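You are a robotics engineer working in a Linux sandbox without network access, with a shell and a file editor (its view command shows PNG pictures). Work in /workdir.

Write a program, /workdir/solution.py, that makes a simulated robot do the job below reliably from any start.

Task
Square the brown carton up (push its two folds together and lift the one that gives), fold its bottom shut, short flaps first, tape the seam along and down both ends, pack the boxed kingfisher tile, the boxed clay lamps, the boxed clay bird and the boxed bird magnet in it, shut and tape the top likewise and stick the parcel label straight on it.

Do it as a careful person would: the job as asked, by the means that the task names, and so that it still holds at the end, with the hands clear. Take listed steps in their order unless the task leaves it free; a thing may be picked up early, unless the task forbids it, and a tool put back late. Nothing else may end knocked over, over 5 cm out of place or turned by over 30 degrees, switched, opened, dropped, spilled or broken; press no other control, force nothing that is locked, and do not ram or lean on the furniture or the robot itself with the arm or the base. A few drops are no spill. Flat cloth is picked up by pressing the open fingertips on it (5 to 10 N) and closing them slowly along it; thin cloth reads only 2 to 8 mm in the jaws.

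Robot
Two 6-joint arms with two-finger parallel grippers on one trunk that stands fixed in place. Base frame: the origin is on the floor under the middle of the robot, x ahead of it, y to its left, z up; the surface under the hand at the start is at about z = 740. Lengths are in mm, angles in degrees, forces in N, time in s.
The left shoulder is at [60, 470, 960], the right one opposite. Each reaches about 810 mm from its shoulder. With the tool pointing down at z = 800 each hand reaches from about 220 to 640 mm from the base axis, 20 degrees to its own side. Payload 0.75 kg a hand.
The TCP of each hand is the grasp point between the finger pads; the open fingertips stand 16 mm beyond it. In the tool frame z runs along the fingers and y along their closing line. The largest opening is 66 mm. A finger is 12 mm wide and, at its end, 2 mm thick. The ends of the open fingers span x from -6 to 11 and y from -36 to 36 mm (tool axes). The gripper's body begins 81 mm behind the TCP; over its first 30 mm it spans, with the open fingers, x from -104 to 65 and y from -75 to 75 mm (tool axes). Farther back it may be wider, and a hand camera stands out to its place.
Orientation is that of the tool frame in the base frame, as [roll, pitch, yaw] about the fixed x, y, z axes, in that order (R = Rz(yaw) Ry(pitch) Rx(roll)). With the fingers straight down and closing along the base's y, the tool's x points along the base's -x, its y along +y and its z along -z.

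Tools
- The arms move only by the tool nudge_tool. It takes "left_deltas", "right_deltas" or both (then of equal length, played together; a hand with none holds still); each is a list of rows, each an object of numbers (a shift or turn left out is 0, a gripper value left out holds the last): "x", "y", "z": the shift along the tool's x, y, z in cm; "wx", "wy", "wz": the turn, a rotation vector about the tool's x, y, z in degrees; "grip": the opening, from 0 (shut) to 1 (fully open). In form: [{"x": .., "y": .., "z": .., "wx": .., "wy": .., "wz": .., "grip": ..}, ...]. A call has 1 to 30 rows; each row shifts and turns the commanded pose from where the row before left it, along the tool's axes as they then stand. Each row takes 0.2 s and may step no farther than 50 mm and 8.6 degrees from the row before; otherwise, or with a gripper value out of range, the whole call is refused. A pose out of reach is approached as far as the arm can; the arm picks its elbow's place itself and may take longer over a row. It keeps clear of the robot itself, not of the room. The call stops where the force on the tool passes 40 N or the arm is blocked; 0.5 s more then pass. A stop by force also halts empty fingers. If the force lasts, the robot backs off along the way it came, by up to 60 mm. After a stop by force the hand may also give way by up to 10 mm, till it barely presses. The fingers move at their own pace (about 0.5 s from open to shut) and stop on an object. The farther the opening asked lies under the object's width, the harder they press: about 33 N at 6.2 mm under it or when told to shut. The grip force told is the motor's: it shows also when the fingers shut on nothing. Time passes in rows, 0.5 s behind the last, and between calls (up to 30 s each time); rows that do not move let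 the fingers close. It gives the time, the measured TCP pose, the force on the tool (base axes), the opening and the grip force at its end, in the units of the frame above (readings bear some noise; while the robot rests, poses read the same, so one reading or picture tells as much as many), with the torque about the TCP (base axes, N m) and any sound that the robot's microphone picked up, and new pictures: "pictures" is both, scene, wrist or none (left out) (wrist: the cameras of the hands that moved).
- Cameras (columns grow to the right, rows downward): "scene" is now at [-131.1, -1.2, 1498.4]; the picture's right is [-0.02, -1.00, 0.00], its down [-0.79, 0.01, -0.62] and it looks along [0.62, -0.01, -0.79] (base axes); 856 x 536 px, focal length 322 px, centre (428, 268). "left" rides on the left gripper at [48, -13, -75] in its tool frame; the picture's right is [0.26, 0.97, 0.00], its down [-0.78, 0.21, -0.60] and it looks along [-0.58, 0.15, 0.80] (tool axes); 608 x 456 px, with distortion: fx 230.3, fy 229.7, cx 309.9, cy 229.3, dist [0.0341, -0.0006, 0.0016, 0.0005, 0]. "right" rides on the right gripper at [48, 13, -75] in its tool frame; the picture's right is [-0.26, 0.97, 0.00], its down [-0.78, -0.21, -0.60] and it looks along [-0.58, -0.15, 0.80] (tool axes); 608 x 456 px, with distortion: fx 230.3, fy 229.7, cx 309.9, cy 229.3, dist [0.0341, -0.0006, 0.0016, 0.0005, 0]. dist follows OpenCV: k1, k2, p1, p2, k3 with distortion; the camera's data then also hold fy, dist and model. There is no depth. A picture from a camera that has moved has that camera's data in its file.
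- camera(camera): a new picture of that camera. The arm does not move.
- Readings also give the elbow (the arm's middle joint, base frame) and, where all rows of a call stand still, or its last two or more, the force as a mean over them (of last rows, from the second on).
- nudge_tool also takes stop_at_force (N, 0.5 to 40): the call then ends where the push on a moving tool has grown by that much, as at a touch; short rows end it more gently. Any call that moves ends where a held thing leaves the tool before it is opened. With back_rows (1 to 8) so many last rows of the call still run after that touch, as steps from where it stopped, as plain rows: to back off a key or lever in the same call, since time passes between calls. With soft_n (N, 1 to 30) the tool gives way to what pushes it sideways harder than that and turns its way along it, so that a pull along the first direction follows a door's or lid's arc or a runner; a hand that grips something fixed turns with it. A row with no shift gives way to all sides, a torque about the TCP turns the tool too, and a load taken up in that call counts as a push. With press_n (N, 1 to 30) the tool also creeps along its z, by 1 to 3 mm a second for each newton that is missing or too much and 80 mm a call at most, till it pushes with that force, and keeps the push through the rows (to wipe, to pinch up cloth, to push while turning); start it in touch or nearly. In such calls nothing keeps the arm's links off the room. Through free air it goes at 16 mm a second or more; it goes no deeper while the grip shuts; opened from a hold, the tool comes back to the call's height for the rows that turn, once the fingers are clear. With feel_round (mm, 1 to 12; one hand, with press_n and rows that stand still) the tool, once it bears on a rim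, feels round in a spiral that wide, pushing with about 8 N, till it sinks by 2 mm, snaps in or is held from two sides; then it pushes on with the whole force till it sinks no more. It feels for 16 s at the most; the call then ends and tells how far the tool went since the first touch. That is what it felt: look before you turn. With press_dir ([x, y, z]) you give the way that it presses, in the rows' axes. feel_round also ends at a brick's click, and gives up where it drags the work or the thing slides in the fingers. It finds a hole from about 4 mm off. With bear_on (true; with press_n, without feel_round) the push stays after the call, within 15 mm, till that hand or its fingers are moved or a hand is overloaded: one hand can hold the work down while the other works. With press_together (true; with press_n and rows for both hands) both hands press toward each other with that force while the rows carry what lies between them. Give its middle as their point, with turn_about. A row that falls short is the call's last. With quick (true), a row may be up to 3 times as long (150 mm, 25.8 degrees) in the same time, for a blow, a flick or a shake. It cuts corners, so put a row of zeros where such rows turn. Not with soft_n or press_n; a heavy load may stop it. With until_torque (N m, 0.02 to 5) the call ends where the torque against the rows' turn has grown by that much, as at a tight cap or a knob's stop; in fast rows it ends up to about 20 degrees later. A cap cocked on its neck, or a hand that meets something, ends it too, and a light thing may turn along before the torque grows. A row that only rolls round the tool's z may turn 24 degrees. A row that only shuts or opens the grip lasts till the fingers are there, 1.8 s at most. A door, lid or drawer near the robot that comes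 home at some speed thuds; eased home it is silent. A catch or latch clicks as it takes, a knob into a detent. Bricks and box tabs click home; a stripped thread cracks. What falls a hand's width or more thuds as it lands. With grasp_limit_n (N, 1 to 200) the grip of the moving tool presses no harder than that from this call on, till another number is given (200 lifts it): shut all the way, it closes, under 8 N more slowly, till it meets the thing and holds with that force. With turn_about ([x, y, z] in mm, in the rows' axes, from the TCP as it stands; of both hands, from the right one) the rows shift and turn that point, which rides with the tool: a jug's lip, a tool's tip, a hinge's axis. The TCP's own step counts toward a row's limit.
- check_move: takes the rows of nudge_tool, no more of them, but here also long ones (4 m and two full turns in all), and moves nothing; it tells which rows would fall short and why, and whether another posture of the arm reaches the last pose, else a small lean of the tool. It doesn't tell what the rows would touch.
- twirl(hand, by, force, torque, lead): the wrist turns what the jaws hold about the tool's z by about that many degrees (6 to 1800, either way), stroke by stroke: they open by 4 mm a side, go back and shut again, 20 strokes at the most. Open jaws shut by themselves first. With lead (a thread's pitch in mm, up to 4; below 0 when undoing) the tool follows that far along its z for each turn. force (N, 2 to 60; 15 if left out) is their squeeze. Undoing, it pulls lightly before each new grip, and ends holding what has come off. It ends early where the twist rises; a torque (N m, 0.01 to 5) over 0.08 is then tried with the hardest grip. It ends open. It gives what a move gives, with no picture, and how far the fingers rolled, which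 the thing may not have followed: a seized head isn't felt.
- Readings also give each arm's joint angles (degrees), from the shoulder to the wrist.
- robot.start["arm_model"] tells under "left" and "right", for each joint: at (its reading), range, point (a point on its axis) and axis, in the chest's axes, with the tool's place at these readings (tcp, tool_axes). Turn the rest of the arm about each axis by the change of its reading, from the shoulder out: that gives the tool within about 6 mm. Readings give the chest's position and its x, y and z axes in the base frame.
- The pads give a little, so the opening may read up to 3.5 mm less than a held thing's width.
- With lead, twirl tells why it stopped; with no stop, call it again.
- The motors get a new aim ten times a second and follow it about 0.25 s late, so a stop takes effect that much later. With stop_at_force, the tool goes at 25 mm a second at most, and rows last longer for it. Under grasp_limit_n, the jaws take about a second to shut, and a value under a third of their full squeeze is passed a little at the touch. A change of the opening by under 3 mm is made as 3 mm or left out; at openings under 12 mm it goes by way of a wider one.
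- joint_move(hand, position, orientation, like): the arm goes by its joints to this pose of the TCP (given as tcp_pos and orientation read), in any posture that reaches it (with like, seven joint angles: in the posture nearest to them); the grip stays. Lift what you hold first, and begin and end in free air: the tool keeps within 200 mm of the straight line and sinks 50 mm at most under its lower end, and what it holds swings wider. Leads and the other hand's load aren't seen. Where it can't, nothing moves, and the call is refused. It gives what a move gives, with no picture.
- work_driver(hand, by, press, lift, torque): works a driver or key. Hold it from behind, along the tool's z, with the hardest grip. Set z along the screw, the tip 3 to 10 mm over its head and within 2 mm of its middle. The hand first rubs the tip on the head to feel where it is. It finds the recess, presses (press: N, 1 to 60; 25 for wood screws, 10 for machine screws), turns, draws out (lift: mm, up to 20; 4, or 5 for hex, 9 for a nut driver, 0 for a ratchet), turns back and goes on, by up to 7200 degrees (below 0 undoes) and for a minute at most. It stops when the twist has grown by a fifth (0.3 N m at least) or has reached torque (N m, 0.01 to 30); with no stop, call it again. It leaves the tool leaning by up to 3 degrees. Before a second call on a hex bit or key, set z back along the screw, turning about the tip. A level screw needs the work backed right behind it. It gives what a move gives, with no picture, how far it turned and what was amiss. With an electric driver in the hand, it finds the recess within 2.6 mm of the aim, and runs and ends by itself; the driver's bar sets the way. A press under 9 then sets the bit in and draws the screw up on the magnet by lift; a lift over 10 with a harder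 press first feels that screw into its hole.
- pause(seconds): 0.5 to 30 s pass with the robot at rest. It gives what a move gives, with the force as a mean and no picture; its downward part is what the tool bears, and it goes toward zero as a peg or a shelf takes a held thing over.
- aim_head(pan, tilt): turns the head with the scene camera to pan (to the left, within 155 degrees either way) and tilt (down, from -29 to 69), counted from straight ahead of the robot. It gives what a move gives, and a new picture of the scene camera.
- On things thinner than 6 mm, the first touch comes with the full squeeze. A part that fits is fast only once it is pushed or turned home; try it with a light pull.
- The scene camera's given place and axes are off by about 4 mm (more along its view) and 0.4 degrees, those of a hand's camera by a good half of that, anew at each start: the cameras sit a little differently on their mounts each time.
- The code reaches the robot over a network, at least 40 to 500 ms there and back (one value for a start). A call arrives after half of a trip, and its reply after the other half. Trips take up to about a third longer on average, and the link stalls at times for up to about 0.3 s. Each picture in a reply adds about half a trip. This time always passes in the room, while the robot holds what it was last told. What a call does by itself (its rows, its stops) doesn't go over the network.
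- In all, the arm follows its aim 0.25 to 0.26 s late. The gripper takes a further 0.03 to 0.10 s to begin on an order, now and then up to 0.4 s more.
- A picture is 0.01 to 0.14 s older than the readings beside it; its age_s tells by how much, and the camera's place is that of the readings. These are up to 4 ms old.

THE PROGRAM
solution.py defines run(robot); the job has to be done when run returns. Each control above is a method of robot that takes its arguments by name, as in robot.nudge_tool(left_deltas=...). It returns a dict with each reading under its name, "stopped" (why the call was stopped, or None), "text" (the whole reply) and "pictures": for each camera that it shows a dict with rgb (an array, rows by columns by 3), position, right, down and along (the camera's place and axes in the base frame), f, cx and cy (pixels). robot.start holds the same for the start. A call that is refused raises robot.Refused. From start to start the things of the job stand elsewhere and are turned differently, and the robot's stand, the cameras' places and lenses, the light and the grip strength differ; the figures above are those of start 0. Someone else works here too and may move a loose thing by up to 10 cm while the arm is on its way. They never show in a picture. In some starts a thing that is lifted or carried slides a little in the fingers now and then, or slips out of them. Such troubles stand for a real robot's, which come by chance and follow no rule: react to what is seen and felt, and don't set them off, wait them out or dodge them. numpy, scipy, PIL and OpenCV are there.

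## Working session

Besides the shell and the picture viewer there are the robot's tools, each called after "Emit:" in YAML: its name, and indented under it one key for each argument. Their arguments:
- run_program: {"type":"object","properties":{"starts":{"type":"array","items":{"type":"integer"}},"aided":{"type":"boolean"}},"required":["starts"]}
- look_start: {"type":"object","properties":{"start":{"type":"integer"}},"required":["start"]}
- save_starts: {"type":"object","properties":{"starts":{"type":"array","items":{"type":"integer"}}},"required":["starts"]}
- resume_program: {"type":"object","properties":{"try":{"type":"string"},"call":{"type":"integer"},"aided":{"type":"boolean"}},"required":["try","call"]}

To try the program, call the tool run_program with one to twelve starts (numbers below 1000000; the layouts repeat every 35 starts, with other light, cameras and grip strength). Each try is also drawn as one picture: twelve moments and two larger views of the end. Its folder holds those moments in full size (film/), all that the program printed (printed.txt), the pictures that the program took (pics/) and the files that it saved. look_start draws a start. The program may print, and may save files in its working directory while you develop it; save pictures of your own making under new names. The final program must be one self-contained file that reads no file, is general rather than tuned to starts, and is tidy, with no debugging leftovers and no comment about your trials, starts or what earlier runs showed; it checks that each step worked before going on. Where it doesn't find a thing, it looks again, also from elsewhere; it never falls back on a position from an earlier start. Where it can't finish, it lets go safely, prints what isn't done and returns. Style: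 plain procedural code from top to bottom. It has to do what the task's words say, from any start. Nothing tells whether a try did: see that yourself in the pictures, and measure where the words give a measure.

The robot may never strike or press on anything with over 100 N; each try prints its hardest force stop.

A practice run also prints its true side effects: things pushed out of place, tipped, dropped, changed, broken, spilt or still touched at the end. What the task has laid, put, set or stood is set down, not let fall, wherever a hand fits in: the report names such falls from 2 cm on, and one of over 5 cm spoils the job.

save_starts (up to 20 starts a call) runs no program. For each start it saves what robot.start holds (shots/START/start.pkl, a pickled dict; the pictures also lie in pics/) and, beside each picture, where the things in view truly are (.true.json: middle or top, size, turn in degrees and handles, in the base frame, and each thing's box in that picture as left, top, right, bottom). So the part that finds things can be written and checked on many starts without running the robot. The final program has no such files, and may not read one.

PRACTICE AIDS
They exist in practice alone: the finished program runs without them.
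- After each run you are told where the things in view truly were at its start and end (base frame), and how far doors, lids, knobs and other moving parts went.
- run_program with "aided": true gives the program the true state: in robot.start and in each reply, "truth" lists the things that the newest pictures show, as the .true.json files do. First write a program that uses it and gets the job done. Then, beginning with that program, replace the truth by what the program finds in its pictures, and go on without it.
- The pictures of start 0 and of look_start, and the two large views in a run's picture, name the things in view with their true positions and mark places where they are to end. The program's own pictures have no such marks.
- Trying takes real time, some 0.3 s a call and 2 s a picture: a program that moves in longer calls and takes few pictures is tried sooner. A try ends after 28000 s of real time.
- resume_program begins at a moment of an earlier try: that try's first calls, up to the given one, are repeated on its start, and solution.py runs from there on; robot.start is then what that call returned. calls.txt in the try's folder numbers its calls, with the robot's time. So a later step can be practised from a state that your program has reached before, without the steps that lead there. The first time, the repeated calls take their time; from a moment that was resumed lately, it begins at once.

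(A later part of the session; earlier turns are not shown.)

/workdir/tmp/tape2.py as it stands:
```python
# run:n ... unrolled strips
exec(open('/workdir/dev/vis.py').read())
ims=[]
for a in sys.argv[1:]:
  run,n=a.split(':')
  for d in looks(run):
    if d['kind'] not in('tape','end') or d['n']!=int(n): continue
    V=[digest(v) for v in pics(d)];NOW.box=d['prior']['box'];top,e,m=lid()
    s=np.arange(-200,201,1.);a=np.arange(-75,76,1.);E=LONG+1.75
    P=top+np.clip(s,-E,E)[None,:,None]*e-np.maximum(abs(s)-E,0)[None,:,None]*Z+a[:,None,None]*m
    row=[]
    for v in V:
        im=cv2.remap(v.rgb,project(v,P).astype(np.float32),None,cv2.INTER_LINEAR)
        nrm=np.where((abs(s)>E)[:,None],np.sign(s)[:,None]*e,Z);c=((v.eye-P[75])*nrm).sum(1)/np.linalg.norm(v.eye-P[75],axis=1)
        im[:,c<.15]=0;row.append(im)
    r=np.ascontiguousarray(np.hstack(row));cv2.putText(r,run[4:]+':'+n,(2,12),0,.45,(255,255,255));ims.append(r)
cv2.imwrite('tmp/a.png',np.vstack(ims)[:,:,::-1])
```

Emit:
run_program:
  starts: [70,72,75,80,87,89,94,96]
  aided: true

```text
start 70: the program ran to its end; ended at 1749 s after 1031 calls; force stops 1, the hardest at 40 N; side effects: none; picture: runs/077_start70/film.png
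truly, at the start (base frame, mm): brown carton middle [466.0, 71.0, 742.0], turned -82.0 degrees; boxed kingfisher tile middle [572.0, 309.0, 765.0], turned 146.0 degrees; brown carton inside top [422.0, 64.0, 818.0], turned -82.0 degrees; boxed clay lamps middle [358.0, 320.0, 767.0], turned 78.0 degrees; boxed clay bird middle [467.0, 449.0, 770.0], turned 152.0 degrees; boxed bird magnet middle [559.0, 403.0, 763.0], turned 101.0 degrees; parcel label middle [482.0, -431.0, 827.0], turned -93.0 degrees; order ware board middle [487.0, 341.0, 746.0], turned -93.0 degrees; brown carton back bottom flap middle [399.0, -90.0, 751.0], turned to 0.0 degrees (shut 90.0, open 0.0); brown carton front bottom flap middle [378.0, 58.0, 742.0], turned to 0.0 degrees (shut 90.0, open 0.0); brown carton left bottom flap middle [378.0, 89.0, 748.0], turned to 0.0 degrees (shut 90.0, open 0.0); brown carton back wall middle [487.0, -78.0, 751.0], turned to 178.0 degrees (shut 90.0, open 0.0); brown carton left wall middle [462.0, 100.0, 748.0], turned to 2.0 degrees (shut 90.0, open 0.0); brown carton left top flap middle [546.0, 112.0, 748.0], turned to 0.0 degrees (shut 90.0, open 0.0); brown carton front top flap middle [554.0, 83.0, 742.0], turned to 0.0 degrees (shut 90.0, open 0.0); brown carton back top flap middle [575.0, -66.0, 751.0], turned to 0.0 degrees (shut 90.0, open 0.0)
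truly, at the end (base frame, mm): brown carton middle [279.0, 17.0, 792.0], turned 88.0 degrees; parcel label middle [324.0, 13.0, 845.0], turned 0.0 degrees; brown carton left top flap middle [352.0, -52.0, 839.0], turned to 90.0 degrees (shut 90.0, open 0.0); brown carton right top flap middle [359.0, 85.0, 839.0], turned to 90.0 degrees (shut 90.0, open 0.0); brown carton left wall middle [352.0, -90.0, 792.0], turned to 88.4 degrees (shut 90.0, open 0.0); brown carton right wall middle [360.0, 123.0, 792.0], turned to 88.4 degrees (shut 90.0, open 0.0); order ware board middle [487.0, 341.0, 746.0], turned -93.0 degrees; label feeder middle [508.0, -432.0, 789.0], turned -93.0 degrees; packing ware board middle [480.0, -365.0, 746.0], turned -93.0 degrees; blue tape gun middle [533.0, -311.0, 781.0], turned -15.0 degrees; brown carton front top flap middle [317.0, 16.0, 843.0], turned to 90.3 degrees (shut 90.0, open 0.0); brown carton back top flap middle [394.0, 17.0, 843.0], turned to 90.3 degrees (shut 90.0, open 0.0); brown carton back wall middle [432.0, 15.0, 792.0], turned to 91.6 degrees (shut 90.0, open 0.0)
truly, parts that move: brown carton back bottom flap turns from 90 (shut) to 0 (open) degrees: 0 at the start, -1.2 to 90.3 on the way, 90 at the end; brown carton front bottom flap turns from 90 (shut) to 0 (open) degrees: 0 at the start, 0 to 90.3 on the way, 90.1 at the end; brown carton left bottom flap turns from 90 (shut) to 0 (open) degrees: 0 at the start, 0 to 145.5 on the way, 89.7 at the end; brown carton back wall turns from 90 (shut) to 0 (open) degrees: 178 at the start, 45 to 178 on the way, 91.6 at the end; brown carton left wall turns from 90 (shut) to 0 (open) degrees: 2 at the start, 2 to 135 on the way, 88.4 at the end; brown carton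 left top flap turns from 90 (shut) to 0 (open) degrees: 0 at the start, -77.1 to 143.3 on the way, 90 at the end; brown carton front top flap turns from 90 (shut) to 0 (open) degrees: 0 at the start, -100.6 to 90.3 on the way, 90.3 at the end; brown carton back top flap turns from 90 (shut) to 0 (open) degrees: 0 at the start, -99.3 to 90.3 on the way, 90.3 at the end
survey:28 stand:107 foldB:132 
230 MISHAP a pose is out of reach [('lay_tape', 630), ('roll', 578)]
tapeB:479 roll:507 splay:546 pack0:575 pack1:598 pack2:626 pack3:650 foldT:675 852 STOPPED stopped in row 3 (left hand): the force on the tool passed its limit at 40 N (the readings are from after the stop); the commanded pose is now the mea

852 MISHAP a move was stopped: stopped in row 3 (left hand): the force on the tool passed its limit at 40 N (the readings are from after the stop); the commanded pose is now the measured one [('carry_level', 402), ('carry_clasped', 366)]
tapeT:987 label:1025 check:1031 ALL OK []

start 72: the program ran to its end; ended at 1398 s after 658 calls; force stops 0; side effects: none; picture: runs/077_start72/film.png
truly, at the start (base frame, mm): brown carton middle [427.0, 198.0, 742.0], turned -83.0 degrees; boxed kingfisher tile middle [319.0, 405.0, 765.0], turned -72.0 degrees; brown carton inside top [382.0, 193.0, 818.0], turned -83.0 degrees; boxed clay lamps middle [528.0, 418.0, 767.0], turned 177.0 degrees; boxed clay bird middle [359.0, 514.0, 770.0], turned 142.0 degrees; boxed bird magnet middle [520.0, 492.0, 763.0], turned -14.0 degrees; parcel label middle [451.0, -274.0, 827.0], turned -86.0 degrees; brown carton back bottom flap middle [357.0, 39.0, 751.0], turned to 0.0 degrees (shut 90.0, open 0.0); brown carton front bottom flap middle [338.0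, 187.0, 742.0], turned to 0.0 degrees (shut 90.0, open 0.0); brown carton back wall middle [445.0, 50.0, 751.0], turned to 178.0 degrees (shut 90.0, open 0.0); brown carton left bottom flap middle [339.0, 218.0, 748.0], turned to 0.0 degrees (shut 90.0, open 0.0); order ware board middle [425.0, 479.0, 746.0], turned -95.0 degrees; brown carton left wall middle [423.0, 228.0, 748.0], turned to 2.0 degrees (shut 90.0, open 0.0); blue tape gun middle [435.0, -142.0, 781.0], turned 4.0 degrees; brown carton back top flap middle [533.0, 61.0, 751.0], turned to 0.0 degrees (shut 90.0, open 0.0); brown carton front top flap middle [515.0, 209.0, 742.0], turned to 0.0 degrees (shut 90.0, open 0.0)
truly, at the end (base frame, mm): brown carton middle [430.0, 40.0, 792.0], turned -93.0 degrees; parcel label middle [317.0, 38.0, 845.0], turned -1.0 degrees; brown carton right top flap middle [351.0, -25.0, 839.0], turned to 89.9 degrees (shut 90.0, open 0.0); label feeder middle [477.0, -272.0, 789.0], turned -86.0 degrees; brown carton left top flap middle [357.0, 112.0, 839.0], turned to 89.9 degrees (shut 90.0, open 0.0); brown carton right wall middle [349.0, -63.0, 792.0], turned to 89.8 degrees (shut 90.0, open 0.0); blue tape gun middle [430.0, -144.0, 781.0], turned 5.0 degrees; brown carton left wall middle [358.0, 150.0, 792.0], turned to 89.8 degrees (shut 90.0, open 0.0); packing ware board middle [441.0, -208.0, 746.0], turned -86.0 degrees; order ware board middle [425.0, 479.0, 746.0], turned -95.0 degrees; brown carton back top flap middle [315.0, 45.0, 843.0], turned to 90.2 degrees (shut 90.0, open 0.0); brown carton front top flap middle [392.0, 42.0, 843.0], turned to 90.2 degrees (shut 90.0, open 0.0); brown carton back wall middle [277.0, 47.0, 792.0], turned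 to 90.2 degrees (shut 90.0, open 0.0)
truly, parts that move: brown carton back bottom flap turns from 90 (shut) to 0 (open) degrees: 0 at the start, -6.4 to 90.3 on the way, 90.1 at the end; brown carton front bottom flap turns from 90 (shut) to 0 (open) degrees: 0 at the start, -2.1 to 90.3 on the way, 90 at the end; brown carton back wall turns from 90 (shut) to 0 (open) degrees: 178 at the start, 45 to 178 on the way, 90.2 at the end; brown carton left bottom flap turns from 90 (shut) to 0 (open) degrees: 0 at the start, 0 to 145 on the way, 89.7 at the end; brown carton left wall turns from 90 (shut) to 0 (open) degrees: 2 at the start, 2 to 135 on the way, 89.8 at the end; brown carton back top flap turns from 90 (shut) to 0 (open) degrees: 0 at the start, -96.6 to 90.3 on the way, 90.2 at the end; brown carton front top flap turns from 90 (shut) to 0 (open) degrees: 0 at the start, -101.8 to 90.3 on the way, 90.2 at the end; brown carton left top flap turns from 90 (shut) to 0 (open) degrees: 0 at the start, -79.3 to 144.2 on the way, 89.9 at the end
survey:28 stand:111 foldB:136 tapeB:274 roll:302 splay:355 pack0:381 pack1:410 pack2:435 pack3:461 foldT:486 tapeT:610 label:652 check:658 ALL OK []

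start 75: the program ran to its end; ended at 1374 s after 855 calls; force stops 0; side effects: none; picture: runs/077_start75/film.png
truly, at the start (base frame, mm): brown carton middle [481.0, 15.0, 742.0], turned -100.0 degrees; boxed kingfisher tile middle [337.0, 226.0, 765.0], turned -30.0 degrees; brown carton inside top [437.0, 22.0, 818.0], turned -100.0 degrees; boxed clay lamps middle [484.0, 201.0, 767.0], turned -70.0 degrees; boxed clay bird middle [497.0, 388.0, 770.0], turned -37.0 degrees; boxed bird magnet middle [618.0, 171.0, 763.0], turned 134.0 degrees; parcel label middle [464.0, -457.0, 827.0], turned -93.0 degrees; brown carton back bottom flap middle [369.0, -118.0, 751.0], turned to 0.0 degrees (shut 90.0, open 0.0); brown carton back wall middle [456.0, -133.0, 751.0], turned to 178.0 degrees (shut 90.0, open 0.0); brown carton back top flap middle [544.0, -148.0, 751.0], turned to 0.0 degrees (shut 90.0, open 0.0); blue tape gun middle [465.0, -324.0, 781.0], turned -3.0 degrees; brown carton front bottom flap middle [394.0, 30.0, 742.0], turned to 0.0 degrees (shut 90.0, open 0.0); brown carton left bottom flap middle [403.0, 59.0, 748.0], turned to 0.0 degrees (shut 90.0, open 0.0); brown carton left wall middle [486.0, 44.0, 748.0], turned to 2.0 degrees (shut 90.0, open 0.0); order ware board middle [475.0, 280.0, 746.0], turned -90.0 degrees; brown carton front top flap middle [569.0, 0.0, 742.0], turned to 0.0 degrees (shut 90.0, open 0.0)
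truly, at the end (base frame, mm): brown carton middle [391.0, 57.0, 792.0], turned -50.0 degrees; boxed clay lamps middle [378.0, -51.0, 762.0], turned -136.0 degrees; boxed bird magnet middle [354.0, 33.0, 755.0], turned -138.0 degrees; parcel label middle [464.0, -457.0, 827.0], turned -93.0 degrees; brown carton left top flap middle [289.0, 60.0, 841.0], turned to 86.6 degrees (shut 90.0, open 0.0); brown carton left wall middle [264.0, 89.0, 792.0], turned to 89.5 degrees (shut 90.0, open 0.0); brown carton front top flap middle [372.0, 40.0, 871.0], turned to 42.6 degrees (shut 90.0, open 0.0); brown carton back top flap middle [295.0, -25.0, 870.0], turned to 45.3 degrees (shut 90.0, open 0.0); brown carton right wall middle [402.0, -75.0, 792.0], turned to 89.5 degrees (shut 90.0, open 0.0); brown carton right top flap middle [377.0, -46.0, 841.0], turned to 86.9 degrees (shut 90.0, open 0.0); brown carton back wall middle [275.0, -43.0, 792.0], turned to 90.5 degrees (shut 90.0, open 0.0); brown carton front bottom flap middle [362.0, 32.0, 742.0], turned to 90.0 degrees (shut 90.0, open 0.0); brown carton back bottom flap middle [304.0, -18.0, 742.0], turned to 90.0 degrees (shut 90.0, open 0.0); brown carton right bottom flap middle [377.0, -45.0, 745.0], turned to 89.7 degrees (shut 90.0, open 0.0); blue tape gun middle [459.0, -325.0, 781.0], turned -3.0 degrees; carton leaflet middle [789.0, -76.0, 873.0], turned -87.0 degrees
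truly, parts that move: brown carton back bottom flap turns from 90 (shut) to 0 (open) degrees: 0 at the start, -0.8 to 90.3 on the way, 90 at the end; brown carton back wall turns from 90 (shut) to 0 (open) degrees: 178 at the start, 45 to 178 on the way, 90.5 at the end; brown carton back top flap turns from 90 (shut) to 0 (open) degrees: 0 at the start, -96.8 to 86.4 on the way, 45.3 at the end; brown carton front bottom flap turns from 90 (shut) to 0 (open) degrees: 0 at the start, 0 to 90.3 on the way, 90 at the end; brown carton left bottom flap turns from 90 (shut) to 0 (open) degrees: 0 at the start, -0.4 to 145.3 on the way, 89.8 at the end; brown carton left wall turns from 90 (shut) to 0 (open) degrees: 2 at the start, 2 to 135 on the way, 89.5 at the end; brown carton front top flap turns from 90 (shut) to 0 (open) degrees: 0 at the start, -97.2 to 90 on the way, 42.6 at the end; brown carton right bottom flap turns from 90 (shut) to 0 (open) degrees: -0 at the start, -0.1 to 143.1 on the way, 89.7 at the end
survey:29 stand:95 foldB:120 
203 MISHAP a pose is out of reach [('lay_tape', 630), ('roll', 578)]
tapeB:384 roll:411 splay:437 pack0:462 pack1:490 pack2:512 pack3:538 foldT:563 
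638 MISHAP the carton could not be moved [('tape_seam', 643), ('shift_carton', 420)]

710 MISHAP the carton could not be moved [('tape_seam', 643), ('shift_carton', 420)]

782 MISHAP the carton could not be moved [('tape_seam', 643), ('shift_carton', 420)]

854 MISHAP the carton could not be moved [('tape_seam', 643), ('shift_carton', 420)]
FAILED in tapeT call 854 Failed('the carton could not be moved') [('attempt', 64), ('<lambda>', 92), ('tape_seam', 643), ('shift_carton', 420)]
855 LOOK s bB=90 bT=45.3 bW=90.5 fB=90 fT=42.6 lT=86.6 lW=89.5 rB=89.7 rT=86.9 rW=89.5 C [391  57 792] yaw -50 tilt 90

start 80: the program ran to its end; ended at 1263 s after 719 calls; force stops 0; side effects: none; picture: runs/077_start80/film.png
truly, at the start (base frame, mm): brown carton middle [418.0, 206.0, 742.0], turned -85.0 degrees; boxed kingfisher tile middle [534.0, 574.0, 765.0], turned -143.0 degrees; brown carton inside top [374.0, 202.0, 818.0], turned -85.0 degrees; boxed clay lamps middle [410.0, 345.0, 767.0], turned 3.0 degrees; boxed clay bird middle [409.0, 546.0, 770.0], turned -26.0 degrees; boxed bird magnet middle [547.0, 422.0, 763.0], turned 92.0 degrees; parcel label middle [427.0, -268.0, 827.0], turned -87.0 degrees; brown carton back bottom flap middle [342.0, 49.0, 751.0], turned to 0.0 degrees (shut 90.0, open 0.0); brown carton back wall middle [430.0, 56.0, 751.0], turned to 178.0 degrees (shut 90.0, open 0.0); order ware board middle [429.0, 472.0, 746.0], turned -93.0 degrees; brown carton front bottom flap middle [329.0, 198.0, 742.0], turned to 0.0 degrees (shut 90.0, open 0.0); blue tape gun middle [412.0, -137.0, 781.0], turned 3.0 degrees; brown carton left bottom flap middle [331.0, 229.0, 748.0], turned to 0.0 degrees (shut 90.0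, open 0.0); brown carton back top flap middle [519.0, 63.0, 751.0], turned to 0.0 degrees (shut 90.0, open 0.0); brown carton left wall middle [416.0, 236.0, 748.0], turned to 2.0 degrees (shut 90.0, open 0.0); packing ware board middle [418.0, -203.0, 746.0], turned -87.0 degrees
truly, at the end (base frame, mm): brown carton middle [433.0, 51.0, 792.0], turned -91.0 degrees; parcel label middle [322.0, 59.0, 845.0], turned -3.0 degrees; label feeder middle [453.0, -267.0, 789.0], turned -86.0 degrees; brown carton right top flap middle [355.0, -16.0, 839.0], turned to 90.0 degrees (shut 90.0, open 0.0); brown carton left top flap middle [357.0, 121.0, 839.0], turned to 90.0 degrees (shut 90.0, open 0.0); blue tape gun middle [411.0, -134.0, 781.0], turned 5.0 degrees; brown carton right wall middle [355.0, -54.0, 792.0], turned to 90.1 degrees (shut 90.0, open 0.0); brown carton left wall middle [358.0, 160.0, 792.0], turned to 90.1 degrees (shut 90.0, open 0.0); packing ware board middle [418.0, -203.0, 746.0], turned -86.0 degrees; order ware board middle [429.0, 472.0, 746.0], turned -93.0 degrees; brown carton back top flap middle [318.0, 54.0, 843.0], turned to 90.3 degrees (shut 90.0, open 0.0); brown carton front top flap middle [395.0, 52.0, 843.0], turned to 90.3 degrees (shut 90.0, open 0.0); brown carton back wall middle [280.0, 54.0, 792.0], turned to 89.9 degrees (shut 90.0, open 0.0)
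truly, parts that move: brown carton back bottom flap turns from 90 (shut) to 0 (open) degrees: 0 at the start, -5.4 to 90.3 on the way, 90.1 at the end; brown carton back wall turns from 90 (shut) to 0 (open) degrees: 178 at the start, 45 to 178 on the way, 89.9 at the end; brown carton front bottom flap turns from 90 (shut) to 0 (open) degrees: 0 at the start, -1.5 to 90.3 on the way, 90.1 at the end; brown carton left bottom flap turns from 90 (shut) to 0 (open) degrees: 0 at the start, -1.5 to 145 on the way, 89.8 at the end; brown carton back top flap turns from 90 (shut) to 0 (open) degrees: 0 at the start, -96.9 to 90.3 on the way, 90.3 at the end; brown carton left wall turns from 90 (shut) to 0 (open) degrees: 2 at the start, 2 to 135 on the way, 90.1 at the end; brown carton left top flap turns from 90 (shut) to 0 (open) degrees: 0 at the start, -76.9 to 146.9 on the way, 90 at the end; brown carton front top flap turns from 90 (shut) to 0 (open) degrees: 0 at the start, -98.8 to 90.3 on the way, 90.3 at the end
survey:28 stand:115 foldB:140 tapeB:282 roll:310 splay:350 pack0:375 pack1:400 pack2:427 pack3:457 foldT:482 540 STOPPED stopped in row 6 (right hand): the arm was blocked; the commanded pose is now the measured one

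540 MISHAP a move was stopped: stopped in row 6 (right hand): the arm was blocked; the commanded pose is now the measured one [('lay_tape', 603), ('roll', 578)]
543 STOPPED stopped in row 5 (right hand): the arm was blocked; the commanded pose is now the measured one
tapeT:675 label:713 check:719 ALL OK []

start 87: the program ran to its end; ended at 724 s after 376 calls; force stops 0; side effects: none; picture: runs/077_start87/film.png
truly, at the start (base frame, mm): brown carton middle [426.0, 57.0, 742.0], turned -91.0 degrees; boxed kingfisher tile middle [428.0, 245.0, 765.0], turned -53.0 degrees; brown carton inside top [381.0, 58.0, 818.0], turned -91.0 degrees; boxed clay lamps middle [544.0, 327.0, 767.0], turned -86.0 degrees; boxed clay bird middle [350.0, 355.0, 770.0], turned 32.0 degrees; boxed bird magnet middle [504.0, 445.0, 763.0], turned 142.0 degrees; parcel label middle [425.0, -424.0, 827.0], turned -89.0 degrees; brown carton back bottom flap middle [334.0, -90.0, 751.0], turned to 0.0 degrees (shut 90.0, open 0.0); brown carton back wall middle [422.0, -93.0, 751.0], turned to 178.0 degrees (shut 90.0, open 0.0); brown carton front bottom flap middle [337.0, 59.0, 742.0], turned to 0.0 degrees (shut 90.0, open 0.0); order ware board middle [424.0, 327.0, 746.0], turned -91.0 degrees; brown carton left bottom flap middle [342.0, 89.0, 748.0], turned to 0.0 degrees (shut 90.0, open 0.0); brown carton back top flap middle [511.0, -95.0, 751.0], turned to 0.0 degrees (shut 90.0, open 0.0); brown carton left wall middle [427.0, 87.0, 748.0], turned to 2.0 degrees (shut 90.0, open 0.0); brown carton front top flap middle [515.0, 55.0, 742.0], turned to 0.0 degrees (shut 90.0, open 0.0); brown carton left top flap middle [511.0, 86.0, 748.0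], turned to 0.0 degrees (shut 90.0, open 0.0)
truly, at the end (base frame, mm): brown carton middle [270.0, 131.0, 872.0], turned -89.0 degrees; boxed kingfisher tile middle [430.0, 257.0, 765.0], turned -49.0 degrees; brown carton inside top [338.0, 129.0, 929.0], turned -89.0 degrees; boxed clay lamps middle [544.0, 327.0, 767.0], turned -86.0 degrees; boxed clay bird middle [350.0, 355.0, 770.0], turned 32.0 degrees; boxed bird magnet middle [504.0, 445.0, 763.0], turned 142.0 degrees; parcel label middle [425.0, -424.0, 827.0], turned -89.0 degrees; brown carton left bottom flap middle [335.0, 194.0, 936.0], turned to 90.0 degrees (shut 90.0, open 0.0); brown carton right bottom flap middle [341.0, 57.0, 926.0], turned to 90.0 degrees (shut 90.0, open 0.0); brown carton left wall middle [343.0, 235.0, 893.0], turned to 87.4 degrees (shut 90.0, open 0.0); brown carton back bottom flap middle [375.0, 122.0, 941.0], turned to 90.3 degrees (shut 90.0, open 0.0); brown carton front bottom flap middle [299.0, 128.0, 928.0], turned to 90.2 degrees (shut 90.0, open 0.0); brown carton right wall middle [348.0, 22.0, 876.0], turned to 87.4 degrees (shut 90.0, open 0.0); brown carton back wall middle [421.0, 126.0, 897.0], turned to 92.6 degrees (shut 90.0, open 0.0); brown carton left top flap middle [357.0, 242.0, 810.0], turned to 0.3 degrees (shut 90.0, open 0.0); brown carton right top flap middle [362.0, 29.0, 793.0], turned to 0.0 degrees (shut 90.0, open 0.0)
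truly, parts that move: brown carton back bottom flap turns from 90 (shut) to 0 (open) degrees: 0 at the start, -1.7 to 90.3 on the way, 90.3 at the end; brown carton back wall turns from 90 (shut) to 0 (open) degrees: 178 at the start, 45 to 178 on the way, 92.6 at the end; brown carton front bottom flap turns from 90 (shut) to 0 (open) degrees: 0 at the start, 0 to 90.3 on the way, 90.2 at the end; brown carton left bottom flap turns from 90 (shut) to 0 (open) degrees: 0 at the start, -0.4 to 148 on the way, 90 at the end; brown carton back top flap turns from 90 (shut) to 0 (open) degrees: 0 at the start, -0.3 to 1.3 on the way, 0.6 at the end; brown carton left wall turns from 90 (shut) to 0 (open) degrees: 2 at the start, 2 to 135 on the way, 87.4 at the end; brown carton front top flap turns from 90 (shut) to 0 (open) degrees: 0 at the start, -1.8 to 1.8 on the way, 1.2 at the end; brown carton left top flap turns from 90 (shut) to 0 (open) degrees: 0 at the start, 0 to 0.3 on the way, 0.3 at the end
survey:28 stand:111 foldB:136 
303 MISHAP a thing was not found [('begin_both', 23), ('close_in', 9)]

327 MISHAP a thing was not found [('begin_both', 23), ('close_in', 9)]

351 MISHAP a thing was not found [('begin_both', 23), ('close_in', 9)]

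375 MISHAP a thing was not found [('begin_both', 23), ('close_in', 9)]
FAILED in tapeB call 375 Failed('a thing was not found') [('begin_both', 23), ('close_in', 9), ('find_carton', 212), ('refind', 85)]
376 LOOK s bB=90.3 bW=92.6 fB=90.2 lB=90 lW=87.4 rB=90 rW=87.4 C [270 131 872] yaw -89 tilt 80

start 89: the program ran to its end; ended at 1361 s after 683 calls; force stops 2, the hardest at 43 N; side effects: none; picture: runs/077_start89/film.png
truly, at the start (base frame, mm): brown carton middle [405.0, 3.0, 742.0], turned -104.0 degrees; boxed kingfisher tile middle [335.0, 334.0, 765.0], turned 48.0 degrees; brown carton inside top [362.0, 14.0, 818.0], turned -104.0 degrees; boxed clay lamps middle [564.0, 193.0, 767.0], turned 32.0 degrees; boxed clay bird middle [414.0, 434.0, 768.0], turned 75.0 degrees; boxed bird magnet middle [508.0, 304.0, 763.0], turned -88.0 degrees; parcel label middle [405.0, -483.0, 827.0], turned -102.0 degrees; brown carton back wall middle [368.0, -142.0, 751.0], turned to 178.0 degrees (shut 90.0, open 0.0); brown carton back bottom flap middle [282.0, -120.0, 751.0], turned to 0.0 degrees (shut 90.0, open 0.0); brown carton back top flap middle [454.0, -164.0, 751.0], turned to 0.0 degrees (shut 90.0, open 0.0); brown carton front bottom flap middle [319.0, 25.0, 742.0], turned to 0.0 degrees (shut 90.0, open 0.0); brown carton left wall middle [413.0, 32.0, 748.0], turned to 2.0 degrees (shut 90.0, open 0.0); brown carton left bottom flap middle [330.0, 54.0, 748.0], turned to 0.0 degrees (shut 90.0, open 0.0); brown carton front top flap middle [491.0, -19.0, 742.0], turned to 0.0 degrees (shut 90.0, open 0.0); brown carton left top flap middle [495.0, 11.0, 748.0], turned to 0.0 degrees (shut 90.0, open 0.0); order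 ware board middle [439.0, 288.0, 746.0], turned -93.0 degrees
truly, at the end (base frame, mm): brown carton middle [431.0, 11.0, 792.0], turned -90.0 degrees; parcel label middle [317.0, 15.0, 845.0], turned 1.0 degrees; blue tape gun middle [423.0, -352.0, 781.0], turned -13.0 degrees; brown carton right top flap middle [353.0, -58.0, 839.0], turned to 89.9 degrees (shut 90.0, open 0.0); brown carton left top flap middle [354.0, 80.0, 839.0], turned to 89.9 degrees (shut 90.0, open 0.0); brown carton right wall middle [353.0, -96.0, 792.0], turned to 89.8 degrees (shut 90.0, open 0.0); brown carton left wall middle [354.0, 118.0, 792.0], turned to 89.8 degrees (shut 90.0, open 0.0); order ware board middle [439.0, 288.0, 746.0], turned -93.0 degrees; packing ware board middle [415.0, -418.0, 746.0], turned -102.0 degrees; label feeder middle [432.0, -489.0, 789.0], turned -102.0 degrees; brown carton back top flap middle [315.0, 11.0, 843.0], turned to 90.2 degrees (shut 90.0, open 0.0); brown carton front top flap middle [392.0, 11.0, 843.0], turned to 90.2 degrees (shut 90.0, open 0.0); brown carton back wall middle [277.0, 11.0, 792.0], turned to 90.2 degrees (shut 90.0, open 0.0)
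truly, parts that move: brown carton back wall turns from 90 (shut) to 0 (open) degrees: 178 at the start, 45 to 178 on the way, 90.2 at the end; brown carton back bottom flap turns from 90 (shut) to 0 (open) degrees: 0 at the start, -3.4 to 90.3 on the way, 90.1 at the end; brown carton back top flap turns from 90 (shut) to 0 (open) degrees: 0 at the start, -100 to 90.3 on the way, 90.2 at the end; brown carton front bottom flap turns from 90 (shut) to 0 (open) degrees: 0 at the start, -1.5 to 90.3 on the way, 90 at the end; brown carton left wall turns from 90 (shut) to 0 (open) degrees: 2 at the start, 2 to 135 on the way, 89.8 at the end; brown carton left bottom flap turns from 90 (shut) to 0 (open) degrees: 0 at the start, -1 to 142.5 on the way, 89.8 at the end; brown carton front top flap turns from 90 (shut) to 0 (open) degrees: 0 at the start, -95 to 90.3 on the way, 90.2 at the end; brown carton left top flap turns from 90 (shut) to 0 (open) degrees: 0 at the start, -73.8 to 142.2 on the way, 89.9 at the end
survey:28  53 STOPPED stopped in row 3 (right hand): the force on the tool passed its limit at 43 N (the readings are from after the stop); the commanded pose is now the me

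53 MISHAP a move was stopped: stopped in row 3 (right hand): the force on the tool passed its limit at 43 N (the readings are from after the stop); the commanded pose is now the measured one [('open_carton', 147), ('raise_wall', 108)]
 76 STOPPED stopped in row 3 (right hand): the force on the tool passed its limit at 40 N (the readings are from after the stop); the commanded pose is now the me

76 MISHAP a move was stopped: stopped in row 3 (right hand): the force on the tool passed its limit at 40 N (the readings are from after the stop); the commanded pose is now the measured one [('open_carton', 147), ('raise_wall', 108)]
stand:169 foldB:194 tapeB:320 roll:347 splay:373 pack0:399 pack1:426 pack2:451 pack3:476 foldT:501 tapeT:633 643 SHORT ["right hand out of reach, approached as far as the arm can: row 13 (row 13: the arm would meet the robot's body; short by 9.0 mm and 0.0 degrees)"]

643 MISHAP a move was stopped: short [('take_label', 788)]
label:677 check:683 ALL OK []

start 94: the program ran to its end; ended at 923 s after 510 calls; force stops 0; side effects: none; picture: runs/077_start94/film.png
truly, at the start (base frame, mm): brown carton middle [399.0, 105.0, 742.0], turned -90.0 degrees; boxed kingfisher tile middle [487.0, 459.0, 765.0], turned -128.0 degrees; brown carton inside top [355.0, 105.0, 818.0], turned -90.0 degrees; boxed clay lamps middle [404.0, 279.0, 767.0], turned -29.0 degrees; boxed clay bird middle [311.0, 377.0, 770.0], turned 122.0 degrees; boxed bird magnet middle [291.0, 459.0, 763.0], turned -167.0 degrees; parcel label middle [422.0, -358.0, 827.0], turned -90.0 degrees; brown carton back bottom flap middle [311.0, -45.0, 751.0], turned to 0.0 degrees (shut 90.0, open 0.0); brown carton front bottom flap middle [310.0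, 105.0, 742.0], turned to 0.0 degrees (shut 90.0, open 0.0); brown carton left bottom flap middle [314.0, 135.0, 748.0], turned to 0.0 degrees (shut 90.0, open 0.0); brown carton back wall middle [399.0, -45.0, 751.0], turned to 178.0 degrees (shut 90.0, open 0.0); brown carton left wall middle [399.0, 135.0, 748.0], turned to 2.0 degrees (shut 90.0, open 0.0); order ware board middle [426.0, 387.0, 746.0], turned -92.0 degrees; brown carton back top flap middle [488.0, -45.0, 751.0], turned to 0.0 degrees (shut 90.0, open 0.0); brown carton front top flap middle [488.0, 105.0, 742.0], turned to 0.0 degrees (shut 90.0, open 0.0); brown carton left top flap middle [484.0, 135.0, 748.0], turned to 0.0 degrees (shut 90.0, open 0.0)
truly, at the end (base frame, mm): brown carton middle [284.0, 154.0, 886.0], turned -87.0 degrees; boxed kingfisher tile middle [487.0, 459.0, 765.0], turned -128.0 degrees; brown carton inside top [361.0, 147.0, 930.0], turned -87.0 degrees; boxed clay lamps middle [410.0, 296.0, 767.0], turned -13.0 degrees; boxed clay bird middle [311.0, 377.0, 770.0], turned 122.0 degrees; boxed bird magnet middle [291.0, 459.0, 763.0], turned -167.0 degrees; parcel label middle [422.0, -358.0, 827.0], turned -90.0 degrees; brown carton left bottom flap middle [357.0, 211.0, 947.0], turned to 90.0 degrees (shut 90.0, open 0.0); brown carton left wall middle [356.0, 259.0, 911.0], turned to 88.3 degrees (shut 90.0, open 0.0); brown carton right bottom flap middle [365.0, 77.0, 916.0], turned to 90.0 degrees (shut 90.0, open 0.0); brown carton front bottom flap middle [322.0, 144.0, 936.0], turned to 90.2 degrees (shut 90.0, open 0.0); brown carton back bottom flap middle [400.0, 143.0, 935.0], turned to 90.3 degrees (shut 90.0, open 0.0); brown carton right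 wall middle [365.0, 51.0, 862.0], turned to 88.3 degrees (shut 90.0, open 0.0); brown carton left top flap middle [356.0, 278.0, 828.0], turned to 0.4 degrees (shut 90.0, open 0.0); brown carton back wall middle [438.0, 156.0, 886.0], turned to 91.7 degrees (shut 90.0, open 0.0); brown carton front top flap middle [284.0, 174.0, 800.0], turned to 0.9 degrees (shut 90.0, open 0.0)
truly, parts that move: brown carton back bottom flap turns from 90 (shut) to 0 (open) degrees: 0 at the start, -2.6 to 90.3 on the way, 90.3 at the end; brown carton front bottom flap turns from 90 (shut) to 0 (open) degrees: 0 at the start, -0.2 to 90.3 on the way, 90.2 at the end; brown carton left bottom flap turns from 90 (shut) to 0 (open) degrees: 0 at the start, -0.2 to 147.2 on the way, 90 at the end; brown carton back wall turns from 90 (shut) to 0 (open) degrees: 178 at the start, 45 to 178 on the way, 91.7 at the end; brown carton left wall turns from 90 (shut) to 0 (open) degrees: 2 at the start, 2 to 135 on the way, 88.3 at the end; brown carton back top flap turns from 90 (shut) to 0 (open) degrees: 0 at the start, 0 to 1.6 on the way, 0.9 at the end; brown carton front top flap turns from 90 (shut) to 0 (open) degrees: 0 at the start, -0.7 to 13.2 on the way, 0.9 at the end; brown carton left top flap turns from 90 (shut) to 0 (open) degrees: 0 at the start, 0 to 0.4 on the way, 0.4 at the end
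survey:28 stand:145 foldB:170 
414 MISHAP a pose is out of reach [('lay_tape', 630), ('roll', 578)]

461 MISHAP a thing was not found [('tape_seam', 649), ('shift_carton', 419)]

485 MISHAP a thing was not found [('begin_both', 23), ('close_in', 9)]

509 MISHAP a thing was not found [('begin_both', 23), ('close_in', 9)]
FAILED in tapeB call 509 Failed('a thing was not found') [('begin_both', 23), ('close_in', 9), ('find_carton', 212), ('refind', 85)]
510 LOOK s bB=90.3 bW=91.7 fB=90.2 fT=0.9 lB=90 lW=88.3 rB=90 rW=88.3 C [284 154 886] yaw -87 tilt 90

start 96: the program ran to its end; ended at 1152 s after 656 calls; force stops 0; side effects: none; picture: runs/077_start96/film.png
truly, at the start (base frame, mm): brown carton middle [468.0, 175.0, 742.0], turned -78.0 degrees; boxed kingfisher tile middle [349.0, 509.0, 765.0], turned -8.0 degrees; brown carton inside top [425.0, 166.0, 818.0], turned -78.0 degrees; boxed clay lamps middle [574.0, 376.0, 767.0], turned -5.0 degrees; boxed clay bird middle [437.0, 447.0, 770.0], turned 166.0 degrees; boxed bird magnet middle [343.0, 385.0, 763.0], turned 41.0 degrees; parcel label middle [465.0, -308.0, 827.0], turned -91.0 degrees; brown carton back bottom flap middle [412.0, 11.0, 751.0], turned to 0.0 degrees (shut 90.0, open 0.0); brown carton front bottom flap middle [381.0, 157.0, 742.0], turned to 0.0 degrees (shut 90.0, open 0.0); brown carton left bottom flap middle [379.0, 188.0, 748.0], turned to 0.0 degrees (shut 90.0, open 0.0); brown carton back wall middle [499.0, 28.0, 751.0], turned to 178.0 degrees (shut 90.0, open 0.0); blue tape gun middle [460.0, -175.0, 781.0], turned -1.0 degrees; order ware board middle [481.0, 451.0, 746.0], turned -93.0 degrees; brown carton left wall middle [462.0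, 205.0, 748.0], turned to 2.0 degrees (shut 90.0, open 0.0); brown carton back top flap middle [586.0, 46.0, 751.0], turned to 0.0 degrees (shut 90.0, open 0.0); packing ware board middle [461.0, -242.0, 746.0], turned -91.0 degrees
truly, at the end (base frame, mm): brown carton middle [432.0, 20.0, 792.0], turned -92.0 degrees; parcel label middle [323.0, 10.0, 845.0], turned 1.0 degrees; brown carton right top flap middle [351.0, -49.0, 839.0], turned to 90.0 degrees (shut 90.0, open 0.0); label feeder middle [491.0, -308.0, 789.0], turned -91.0 degrees; brown carton left top flap middle [358.0, 89.0, 839.0], turned to 90.3 degrees (shut 90.0, open 0.0); brown carton right wall middle [351.0, -87.0, 792.0], turned to 88.3 degrees (shut 90.0, open 0.0); brown carton left wall middle [358.0, 127.0, 792.0], turned to 88.3 degrees (shut 90.0, open 0.0); blue tape gun middle [464.0, -173.0, 781.0], turned 0.0 degrees; packing ware board middle [461.0, -242.0, 746.0], turned -91.0 degrees; brown carton back top flap middle [316.0, 19.0, 843.0], turned to 90.3 degrees (shut 90.0, open 0.0); brown carton front top flap middle [393.0, 21.0, 843.0], turned to 90.3 degrees (shut 90.0, open 0.0); order ware board middle [481.0, 451.0, 746.0], turned -93.0 degrees; brown carton back wall middle [278.0, 20.0, 792.0], turned to 91.7 degrees (shut 90.0, open 0.0)
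truly, parts that move: brown carton back bottom flap turns from 90 (shut) to 0 (open) degrees: 0 at the start, -3.5 to 90.3 on the way, 90.1 at the end; brown carton front bottom flap turns from 90 (shut) to 0 (open) degrees: 0 at the start, 0 to 90.4 on the way, 90 at the end; brown carton left bottom flap turns from 90 (shut) to 0 (open) degrees: 0 at the start, -1 to 150.8 on the way, 89.8 at the end; brown carton back wall turns from 90 (shut) to 0 (open) degrees: 178 at the start, 45 to 178 on the way, 91.7 at the end; brown carton left wall turns from 90 (shut) to 0 (open) degrees: 2 at the start, 2 to 135 on the way, 88.3 at the end; brown carton back top flap turns from 90 (shut) to 0 (open) degrees: 0 at the start, -100.5 to 90.4 on the way, 90.3 at the end; brown carton left top flap turns from 90 (shut) to 0 (open) degrees: 0 at the start, -78.5 to 149 on the way, 90.3 at the end; brown carton front top flap turns from 90 (shut) to 0 (open) degrees: 0 at the start, -104.8 to 90.3 on the way, 90.3 at the end
survey:28 stand:100 foldB:125 tapeB:275 roll:302 splay:341 pack0:367 pack1:395 pack2:423 pack3:446 foldT:471 tapeT:612 label:650 check:656 ALL OK []
```

```bash
cd /workdir; for s in 70 72 75 80 87 89 94 96; do echo "== $s"; grep -E "tape \[|label on top|MISHAP" runs/077_start$s/log.txt | cut -c1-120; done; cat tmp/tt.sh; cat tmp/tp.py; cat tmp/fl.py
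```

```text
== 70
230 MISHAP a pose is out of reach
308 tape [  0. 100. 100.]
312 tape [  0. 100. 100.]
479 tape [100. 100. 100.]
823 tape [  0. 100. 100.]
827 tape [  0. 100. 100.]
852 MISHAP a move was stopped: stopped in row 3 (left hand): the force on the tool passed its limit at 40 N (the reading
987 tape [100. 100. 100.]
1031 label on top w 0.86 [  3.7 -32.4   0. ] 1.8562683786101388
== 72
274 tape [100. 100. 100.]
610 tape [100. 100. 100.]
658 label on top w 0.88 [  6.3 -37.1   0. ] 1.3922012839576041
== 75
203 MISHAP a pose is out of reach
258 tape [ 0.  94.1  0. ]
262 tape [ 0.  94.1  0. ]
384 tape [100. 100. 100.]
638 MISHAP the carton could not be moved
710 MISHAP the carton could not be moved
782 MISHAP the carton could not be moved
854 MISHAP the carton could not be moved
== 80
282 tape [100. 100. 100.]
540 MISHAP a move was stopped: stopped in row 6 (right hand): the arm was blocked; the commanded pose is now the measure
675 tape [100. 100. 100.]
719 label on top w 0.89 [ -7.  -33.8   0. ] -2.7844025679152082
== 87
303 MISHAP a thing was not found
327 MISHAP a thing was not found
351 MISHAP a thing was not found
375 MISHAP a thing was not found
== 89
 53 MISHAP a move was stopped: stopped in row 3 (right hand): the force on the tool passed its limit at 43 N (the readin
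 76 MISHAP a move was stopped: stopped in row 3 (right hand): the force on the tool passed its limit at 40 N (the readin
320 tape [100. 100. 100.]
633 tape [100. 100. 100.]
643 MISHAP a move was stopped: short
683 label on top w 0.90 [ -4.5 -36.4   0. ] 0.4640670946525347
== 94
312 tape [100.   94.1   0. ]
316 tape [100.   94.1   0. ]
414 MISHAP a pose is out of reach
461 MISHAP a thing was not found
485 MISHAP a thing was not found
509 MISHAP a thing was not found
== 96
275 tape [100. 100. 100.]
612 tape [100. 100. 100.]
656 label on top w 0.83 [ 10.5 -32.8   0. ] 1.8562683786101388
# run a b : trace + strips of the first check
python3 tmp/tp.py $1 $2 $3; grep " tape \[" runs/$1/log.txt; python3 tmp/tape2.py $(grep " tape \[" runs/$1/log.txt | awk -v r=$1 '{print r":"$1}')
# trace of tape passes in the carton's frame: roller aim / believed / TRUE (relative to true carton), true lean, force, carton shift
import sys,pickle
exec(open('/workdir/dev/h.py').read())
f=open('/workdir/runs/%s/states.pkl'%sys.argv[1],'rb');S={}
try:
  while True: n,d,A=pickle.load(f);S[n]=d,A
except EOFError: pass
np.set_printoptions(precision=0);c0=None;a,b=map(int,sys.argv[2:4]);last=None
for n in sorted(S):
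    NOW.__dict__.update(S[n][0]);ARM.update(S[n][1])
    if not a<=n<=b or ARM['right'].load<3: continue
    top,e,m=lid();M=np.array([-e,m,Z]);r=M@(where('right',ARM['right'].push_at)-top);A=M@(aim('right')[0]+aim('right')[1]@ARM['right'].push_at-top)
    if np.abs(r).max()>175 or last is not None and np.abs(r-last).max()<.3: continue
    last=r;t=NOW.T['brown carton'];g=NOW.T['blue tape gun'];s=''
    mm=rot_z(t['yaw']+90)@X;c=min((np.array(t['centre'])+k*mm*WIDE for k in(1,-1)),key=lambda x:np.linalg.norm((x-top)[:2]));c[2]=top[2]
    ee=rot_z(NOW.box.az+wrap(t['yaw']-NOW.box.az,180))@X;N=np.array([-ee,cross(Z,ee),Z])
    if g['n']==n:
        G=N@(np.array(g['centre'])-c);H=N@(np.array(g['handles'][0])-np.array(g['centre']));h=complex(H[0],H[2])/complex(17,90);h/=abs(h);k=h*complex(50.5,-141.5)
        s+=' T %s l%.0f'%(G+[k.real,-H[1]*1.5,k.imag],-np.degrees(np.angle(h)))
    c0=c if c0 is None else c0
    if np.abs(c-c0).max()>2: s+=' C %s %.0f'%((M@(c-c0))[:2],wrap(t['yaw']-NOW.box.az,90))
    print((str(n)+' aim %s is %s F %s g%.0f'%(A[[0,2]],r,M@force('right'),opening('right')*10)+s).replace('.','').replace('  ',' '))
import sys,pickle
exec(open('/workdir/dev/h.py').read())
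f=open('/workdir/runs/%s/states.pkl'%sys.argv[1],'rb');a,b=int(sys.argv[2]),int(sys.argv[3]);last=None
sh=lambda n:n[13:].replace(' bottom flap','B').replace(' top flap','T').replace('front','f').replace('back','b').replace('left','l').replace('right','r').replace(' wall','W')
try:
  while True:
    n,d,A=pickle.load(f)
    if a<=n<=b:
        T=d['T'];s=' '.join('%s=%.0f'%(sh(k),t['now']) for k,t in sorted(T.items()) if 'now' in t and t['n']==n and abs(t['now'])>1.5 and abs(t['now']-90)>1.5)
        c=T.get('brown carton')
        if c and c['n']==n: s+=' C %s %.0f'%(np.round(c['centre']).astype(int),c['yaw'])
        if s and s!=last: print(n,s);last=s
except EOFError: pass
```

```bash
cd /workdir; awk '$1>=136 && $1<=305' runs/077_start87/log.txt | cut -c1-170
```

```text
136 find_carton bottom up sh90 w 0.57 (0.37) at [382  23] -85 moved [3 4] 4 carton err [-3.5  2. ] -0.1 tilt 90
136    flaps [84.  88.5 52.5 51. ] bB=53 fB=53 lB=89 lW=90 rB=88
136 == CK foldB t 267.1
141 find_carton bottom up sh90 w 0.66 (0.45) at [383  21] -85 moved [ 2 -2] 0 carton err [-2.  0.] 0.3 tilt 90
154 find_carton bottom up sh90 w 0.65 (0.42) at [375  26] -42 moved [-11  26] -6 carton err [-0.4 -2.4] -0.7 tilt 90
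158 find_carton bottom up sh90 w 0.59 (0.37) at [376  27] -42 moved [1 0] 0 carton err [ 0.6 -1.9] -0.7 tilt 90
167 find_carton bottom up sh90 w 0.56 (0.35) at [385   0] -35 moved [-1  0] 1 carton err [-1.  -0.4] -0.2 tilt 90
172 find_carton bottom up sh90 w 0.59 (0.37) at [387  -2] -35 moved [ 2 -2] 0 carton err [ 1.  -1.9] -0.2 tilt 90
179 find_gun   w 0.78 (0.56) at [ 411 -291] 2 moved [0 1] 0 pe gun err [-4.8  0.9] 0.7 tilt 0
194 held gun w 0.60 pitch -7.9 true -8.0 grip [-40.5 -17.8  -1.9] g 21.7
198 held gun w 0.54 pitch -8.0 true -8.1 grip [-39.1 -16.   -1.2] g 21.7
198 watch_taping bottom up sh90 w 0.63 (0.40) at [386  -2] -35 moved [-1  0] 0 carton err [-0.  -1.9] 0.2 tilt 90
212 held gun w 0.55 pitch -8.0 true -7.0 grip [-40.1 -15.8  -1.2] g 22.0
212 watch_taping bottom up sh90 w 0.63 (0.40) at [386  -2] -35 moved [-1  0] 0 carton err [-0.  -1.9] 0.2 tilt 90
221 held gun w 0.60 pitch -8.5 true -8.8 grip [-40.5 -15.7  -2.3] g 21.7
221 watch_taping bottom up sh90 w 0.59 (0.38) at [386  -3] -35 moved [-1 -2] 0 carton err [ 1.  -2.4] 0.2 tilt 90
227 held gun w 0.70 pitch -8.2 true -8.6 grip [-40.2 -17.2  -1.1] g 21.7
227 watch_taping bottom up sh90 w 0.55 (0.33) at [385  -3] -35 moved [-2 -2] 0 carton err [ 1.5 -2.4] 0.2 tilt 90
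254 held gun w 0.68 pitch 51.1 true 52.0 grip [-57.7 -16.8  -6.1] g 21.7
261 find_carton bottom up sh90 w 0.62 (0.39) at [385  -2] -35 moved [-2  0] 0 carton err [ 1.6 -3.1] -1.2 tilt 90
266 find_carton bottom up sh90 w 0.54 (0.31) at [385  -1] -35 moved [0 2] 1 carton err [ 1.6 -1.6] -0.5 tilt 90
287 find_carton bottom up sh90 w 0.42 (0.22) at [345 131] -91 moved [-14  83] -1 carton err [-1.2 -1. ] -1.7 tilt 80
303 find_carton bottom up sh90 w 0.39 (0.20) at [340 128] -94 moved [-5 -2] -3 carton err [-6.2 -3.5] -4.9 tilt 80
303 MISHAP a thing was not found
```

```bash
cd /workdir; sed -n 262,290p runs/077_start87/calls.txt | cut -c1-110; python3 tmp/fl.py 077_start87 255 290; cat tmp/q.py; awk '$1>=170 && $1<=462' runs/077_start94/log.txt | grep -v "held gun" | cut -c1-150
```

```text
262 494.5 s nudge_tool
263 496.2 s nudge_tool
264 496.3 s camera
265 496.6 s camera
266 496.8 s camera
267 500.7 s nudge_tool
268 502.3 s nudge_tool
269 503.8 s nudge_tool
270 509.0 s nudge_tool
271 510.5 s nudge_tool
272 512.1 s nudge_tool
273 512.3 s camera
274 512.5 s camera
275 512.8 s camera
276 519.6 s nudge_tool
277 519.8 s camera
278 520.0 s camera
279 520.3 s camera
280 527.6 s nudge_tool
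281 527.8 s camera
282 528.0 s camera
283 528.3 s camera
284 536.0 s nudge_tool
285 536.1 s camera
286 536.4 s camera
287 536.6 s camera
288 547.5 s nudge_tool
289 547.6 s camera
290 547.9 s camera
255 bW=93 lW=87 C [341 -63 866] -34
262 bW=93 lW=87 rW=87 C [341 -63 866] -34
269 bW=93 lW=87 rW=87 C [341 -65 867] -34
270 bW=93 lW=88 rW=87 C [285  52 868] -90
271 bW=93 lW=87 rW=87 C [289  62 867] -88
272 bW=93 lW=87 rW=87 C [291  99 891] -87
274 lW=87 rW=87 C [291  99 891] -87
275 bW=93 lW=87 rW=87 C [291  99 891] -87
276 bW=93 lW=87 rW=87 C [270 131 872] -89
280 bW=93 lW=87 C [270 131 872] -89
284 bW=93 lW=87 rW=87 C [270 131 872] -89
import sys,pickle
exec(open('/workdir/dev/h.py').read())
f=open('/workdir/runs/%s/states.pkl'%sys.argv[1],'rb');S={}
try:
  while True: n,d,A=pickle.load(f);S[n]=d,A
except EOFError: pass
for n in range(int(sys.argv[2]),int(sys.argv[3])+1):
    if n in S:
        NOW.__dict__.update(S[n][0]);ARM.update(S[n][1]);h=sys.argv[4];print(n,ARM[h].q,joints(h),where(h)[0],getattr(NOW,'pinch',''))
170 find_carton bottom up sh90 w 0.62 (0.42) at [414  24] -82 moved [0 2] 2 carton err [ 3.1 -0.9] 0.6 tilt 90
170    flaps [85.5 90.  52.5 51. ] bB=53 fB=51 lB=89 lW=90 rB=87
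170 == CK foldB t 298.0
175 find_carton bottom up sh90 w 0.62 (0.41) at [414  22] -83 moved [ 0 -2] -0 carton err [ 3.1 -2.9] 0.2 tilt 90
184 find_carton bottom up sh90 w 0.58 (0.37) at [387   3] -36 moved [2 4] -0 carton err [ 5.4 -2.6] -0.1 tilt 90
189 find_carton bottom up sh90 w 0.63 (0.42) at [387   4] -36 moved [0 0] 0 carton err [ 4.9 -2.1] 0.3 tilt 90
196 find_gun   w 0.72 (0.50) at [ 417 -225] 1 moved [0 0] 0 pe gun err [1.2 0.5] 0.5 tilt 0
215 watch_taping bottom up sh90 w 0.63 (0.40) at [386   3] -36 moved [0 0] -0 carton err [ 5.5 -2.4] -0.9 tilt 90
228 watch_taping bottom up sh90 w 0.65 (0.42) at [386   3] -36 moved [-1 -1] -1 carton err [ 5.  -2.9] -1.3 tilt 90
237 watch_taping bottom up sh90 w 0.55 (0.35) at [385   3] -37 moved [-2  0] -1 carton err [ 4.4 -0.6] -0.6 tilt 90
243 watch_taping bottom up sh90 w 0.52 (0.29) at [385   3] -35 moved [-2 -1] 0 carton err [ 3.9 -1.1] 0.7 tilt 90
277 find_carton bottom up sh90 w 0.63 (0.40) at [385   5] -35 moved [-2  2] 1 carton err [ 5.5 -1.4] -0.1 tilt 90
282 find_carton bottom up sh90 w 0.58 (0.35) at [386   4] -36 moved [ 1 -2] -0 carton err [ 6.5 -2.9] -0.5 tilt 90
295 find_carton bottom up sh90 w 0.64 (0.44) at [357 133] -90 moved [-3 37] 0 carton err [ 2.4 -4. ] -0.6 tilt 90
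299 find_carton bottom up sh90 w 0.59 (0.38) at [358 132] -90 moved [ 1 -1] -0 carton err [ 3.4 -5. ] -0.7 tilt 90
308 find_carton bottom up sh90 w 0.55 (0.34) at [363  94] -90 moved [ 3 -2] -0 carton err [ 3.3 -2.8] -1.3 tilt 90
312 tape [100.   94.1   0. ]
316 tape [100.   94.1   0. ]
320 find_carton bottom up sh90 w 0.55 (0.34) at [363  94] -90 moved [ 0 -2] -2 carton err [ 3.8 -3.3] -1.5 tilt 90
329 find_carton bottom up sh90 w 0.54 (0.32) at [388   5] -34 moved [2 5] 1 carton err [ 5.1 -2.6] -0.4 tilt 90
333 find_carton bottom up sh90 w 0.58 (0.36) at [388   5] -34 moved [0 0] 0 carton err [ 5.6 -2.6] -0.4 tilt 90
340 find_gun   w 0.75 (0.53) at [ 414 -226] -0 moved [-3  0] -1 pe gun err [0.2 0. ] 0.8 tilt 0
374 watch_taping bottom up sh90 w 0.54 (0.32) at [387   2] -35 moved [-1 -3] -1 carton err [ 4.6 -2.6] -1.3 tilt 90
388 watch_taping bottom up sh90 w 0.56 (0.34) at [388   2] -35 moved [ 0 -3] -0 carton err [ 5.6 -2.6] -0.6 tilt 90
397 watch_taping bottom up sh90 w 0.51 (0.32) at [386   2] -34 moved [-2 -3] 0 carton err [ 4.6 -1.6] -0.0 tilt 90
403 watch_taping bottom up sh90 w 0.52 (0.29) at [382   3] -33 moved [-6 -2] 2 carton err [ 0.6 -0.6] 1.3 tilt 90
414 MISHAP a pose is out of reach
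436 find_carton_anew bottom up sh90 w 0.64 (0.41) at [390   1] -33 moved [ 2 -3] 1 carton err [ 5.3 -2.5] -0.2 tilt 90
440 find_carton bottom up sh90 w 0.58 (0.35) at [391   1] -33 moved [2 0] 0 carton err [ 6.8 -2.5] -0.2 tilt 90
461 find_carton bottom up sh90 w 0.34 (0.16) at [364 123] -86 moved [ 4 26] 4 carton err [  3.9 -35. ] 0.6 tilt 90
461 MISHAP a thing was not found
```

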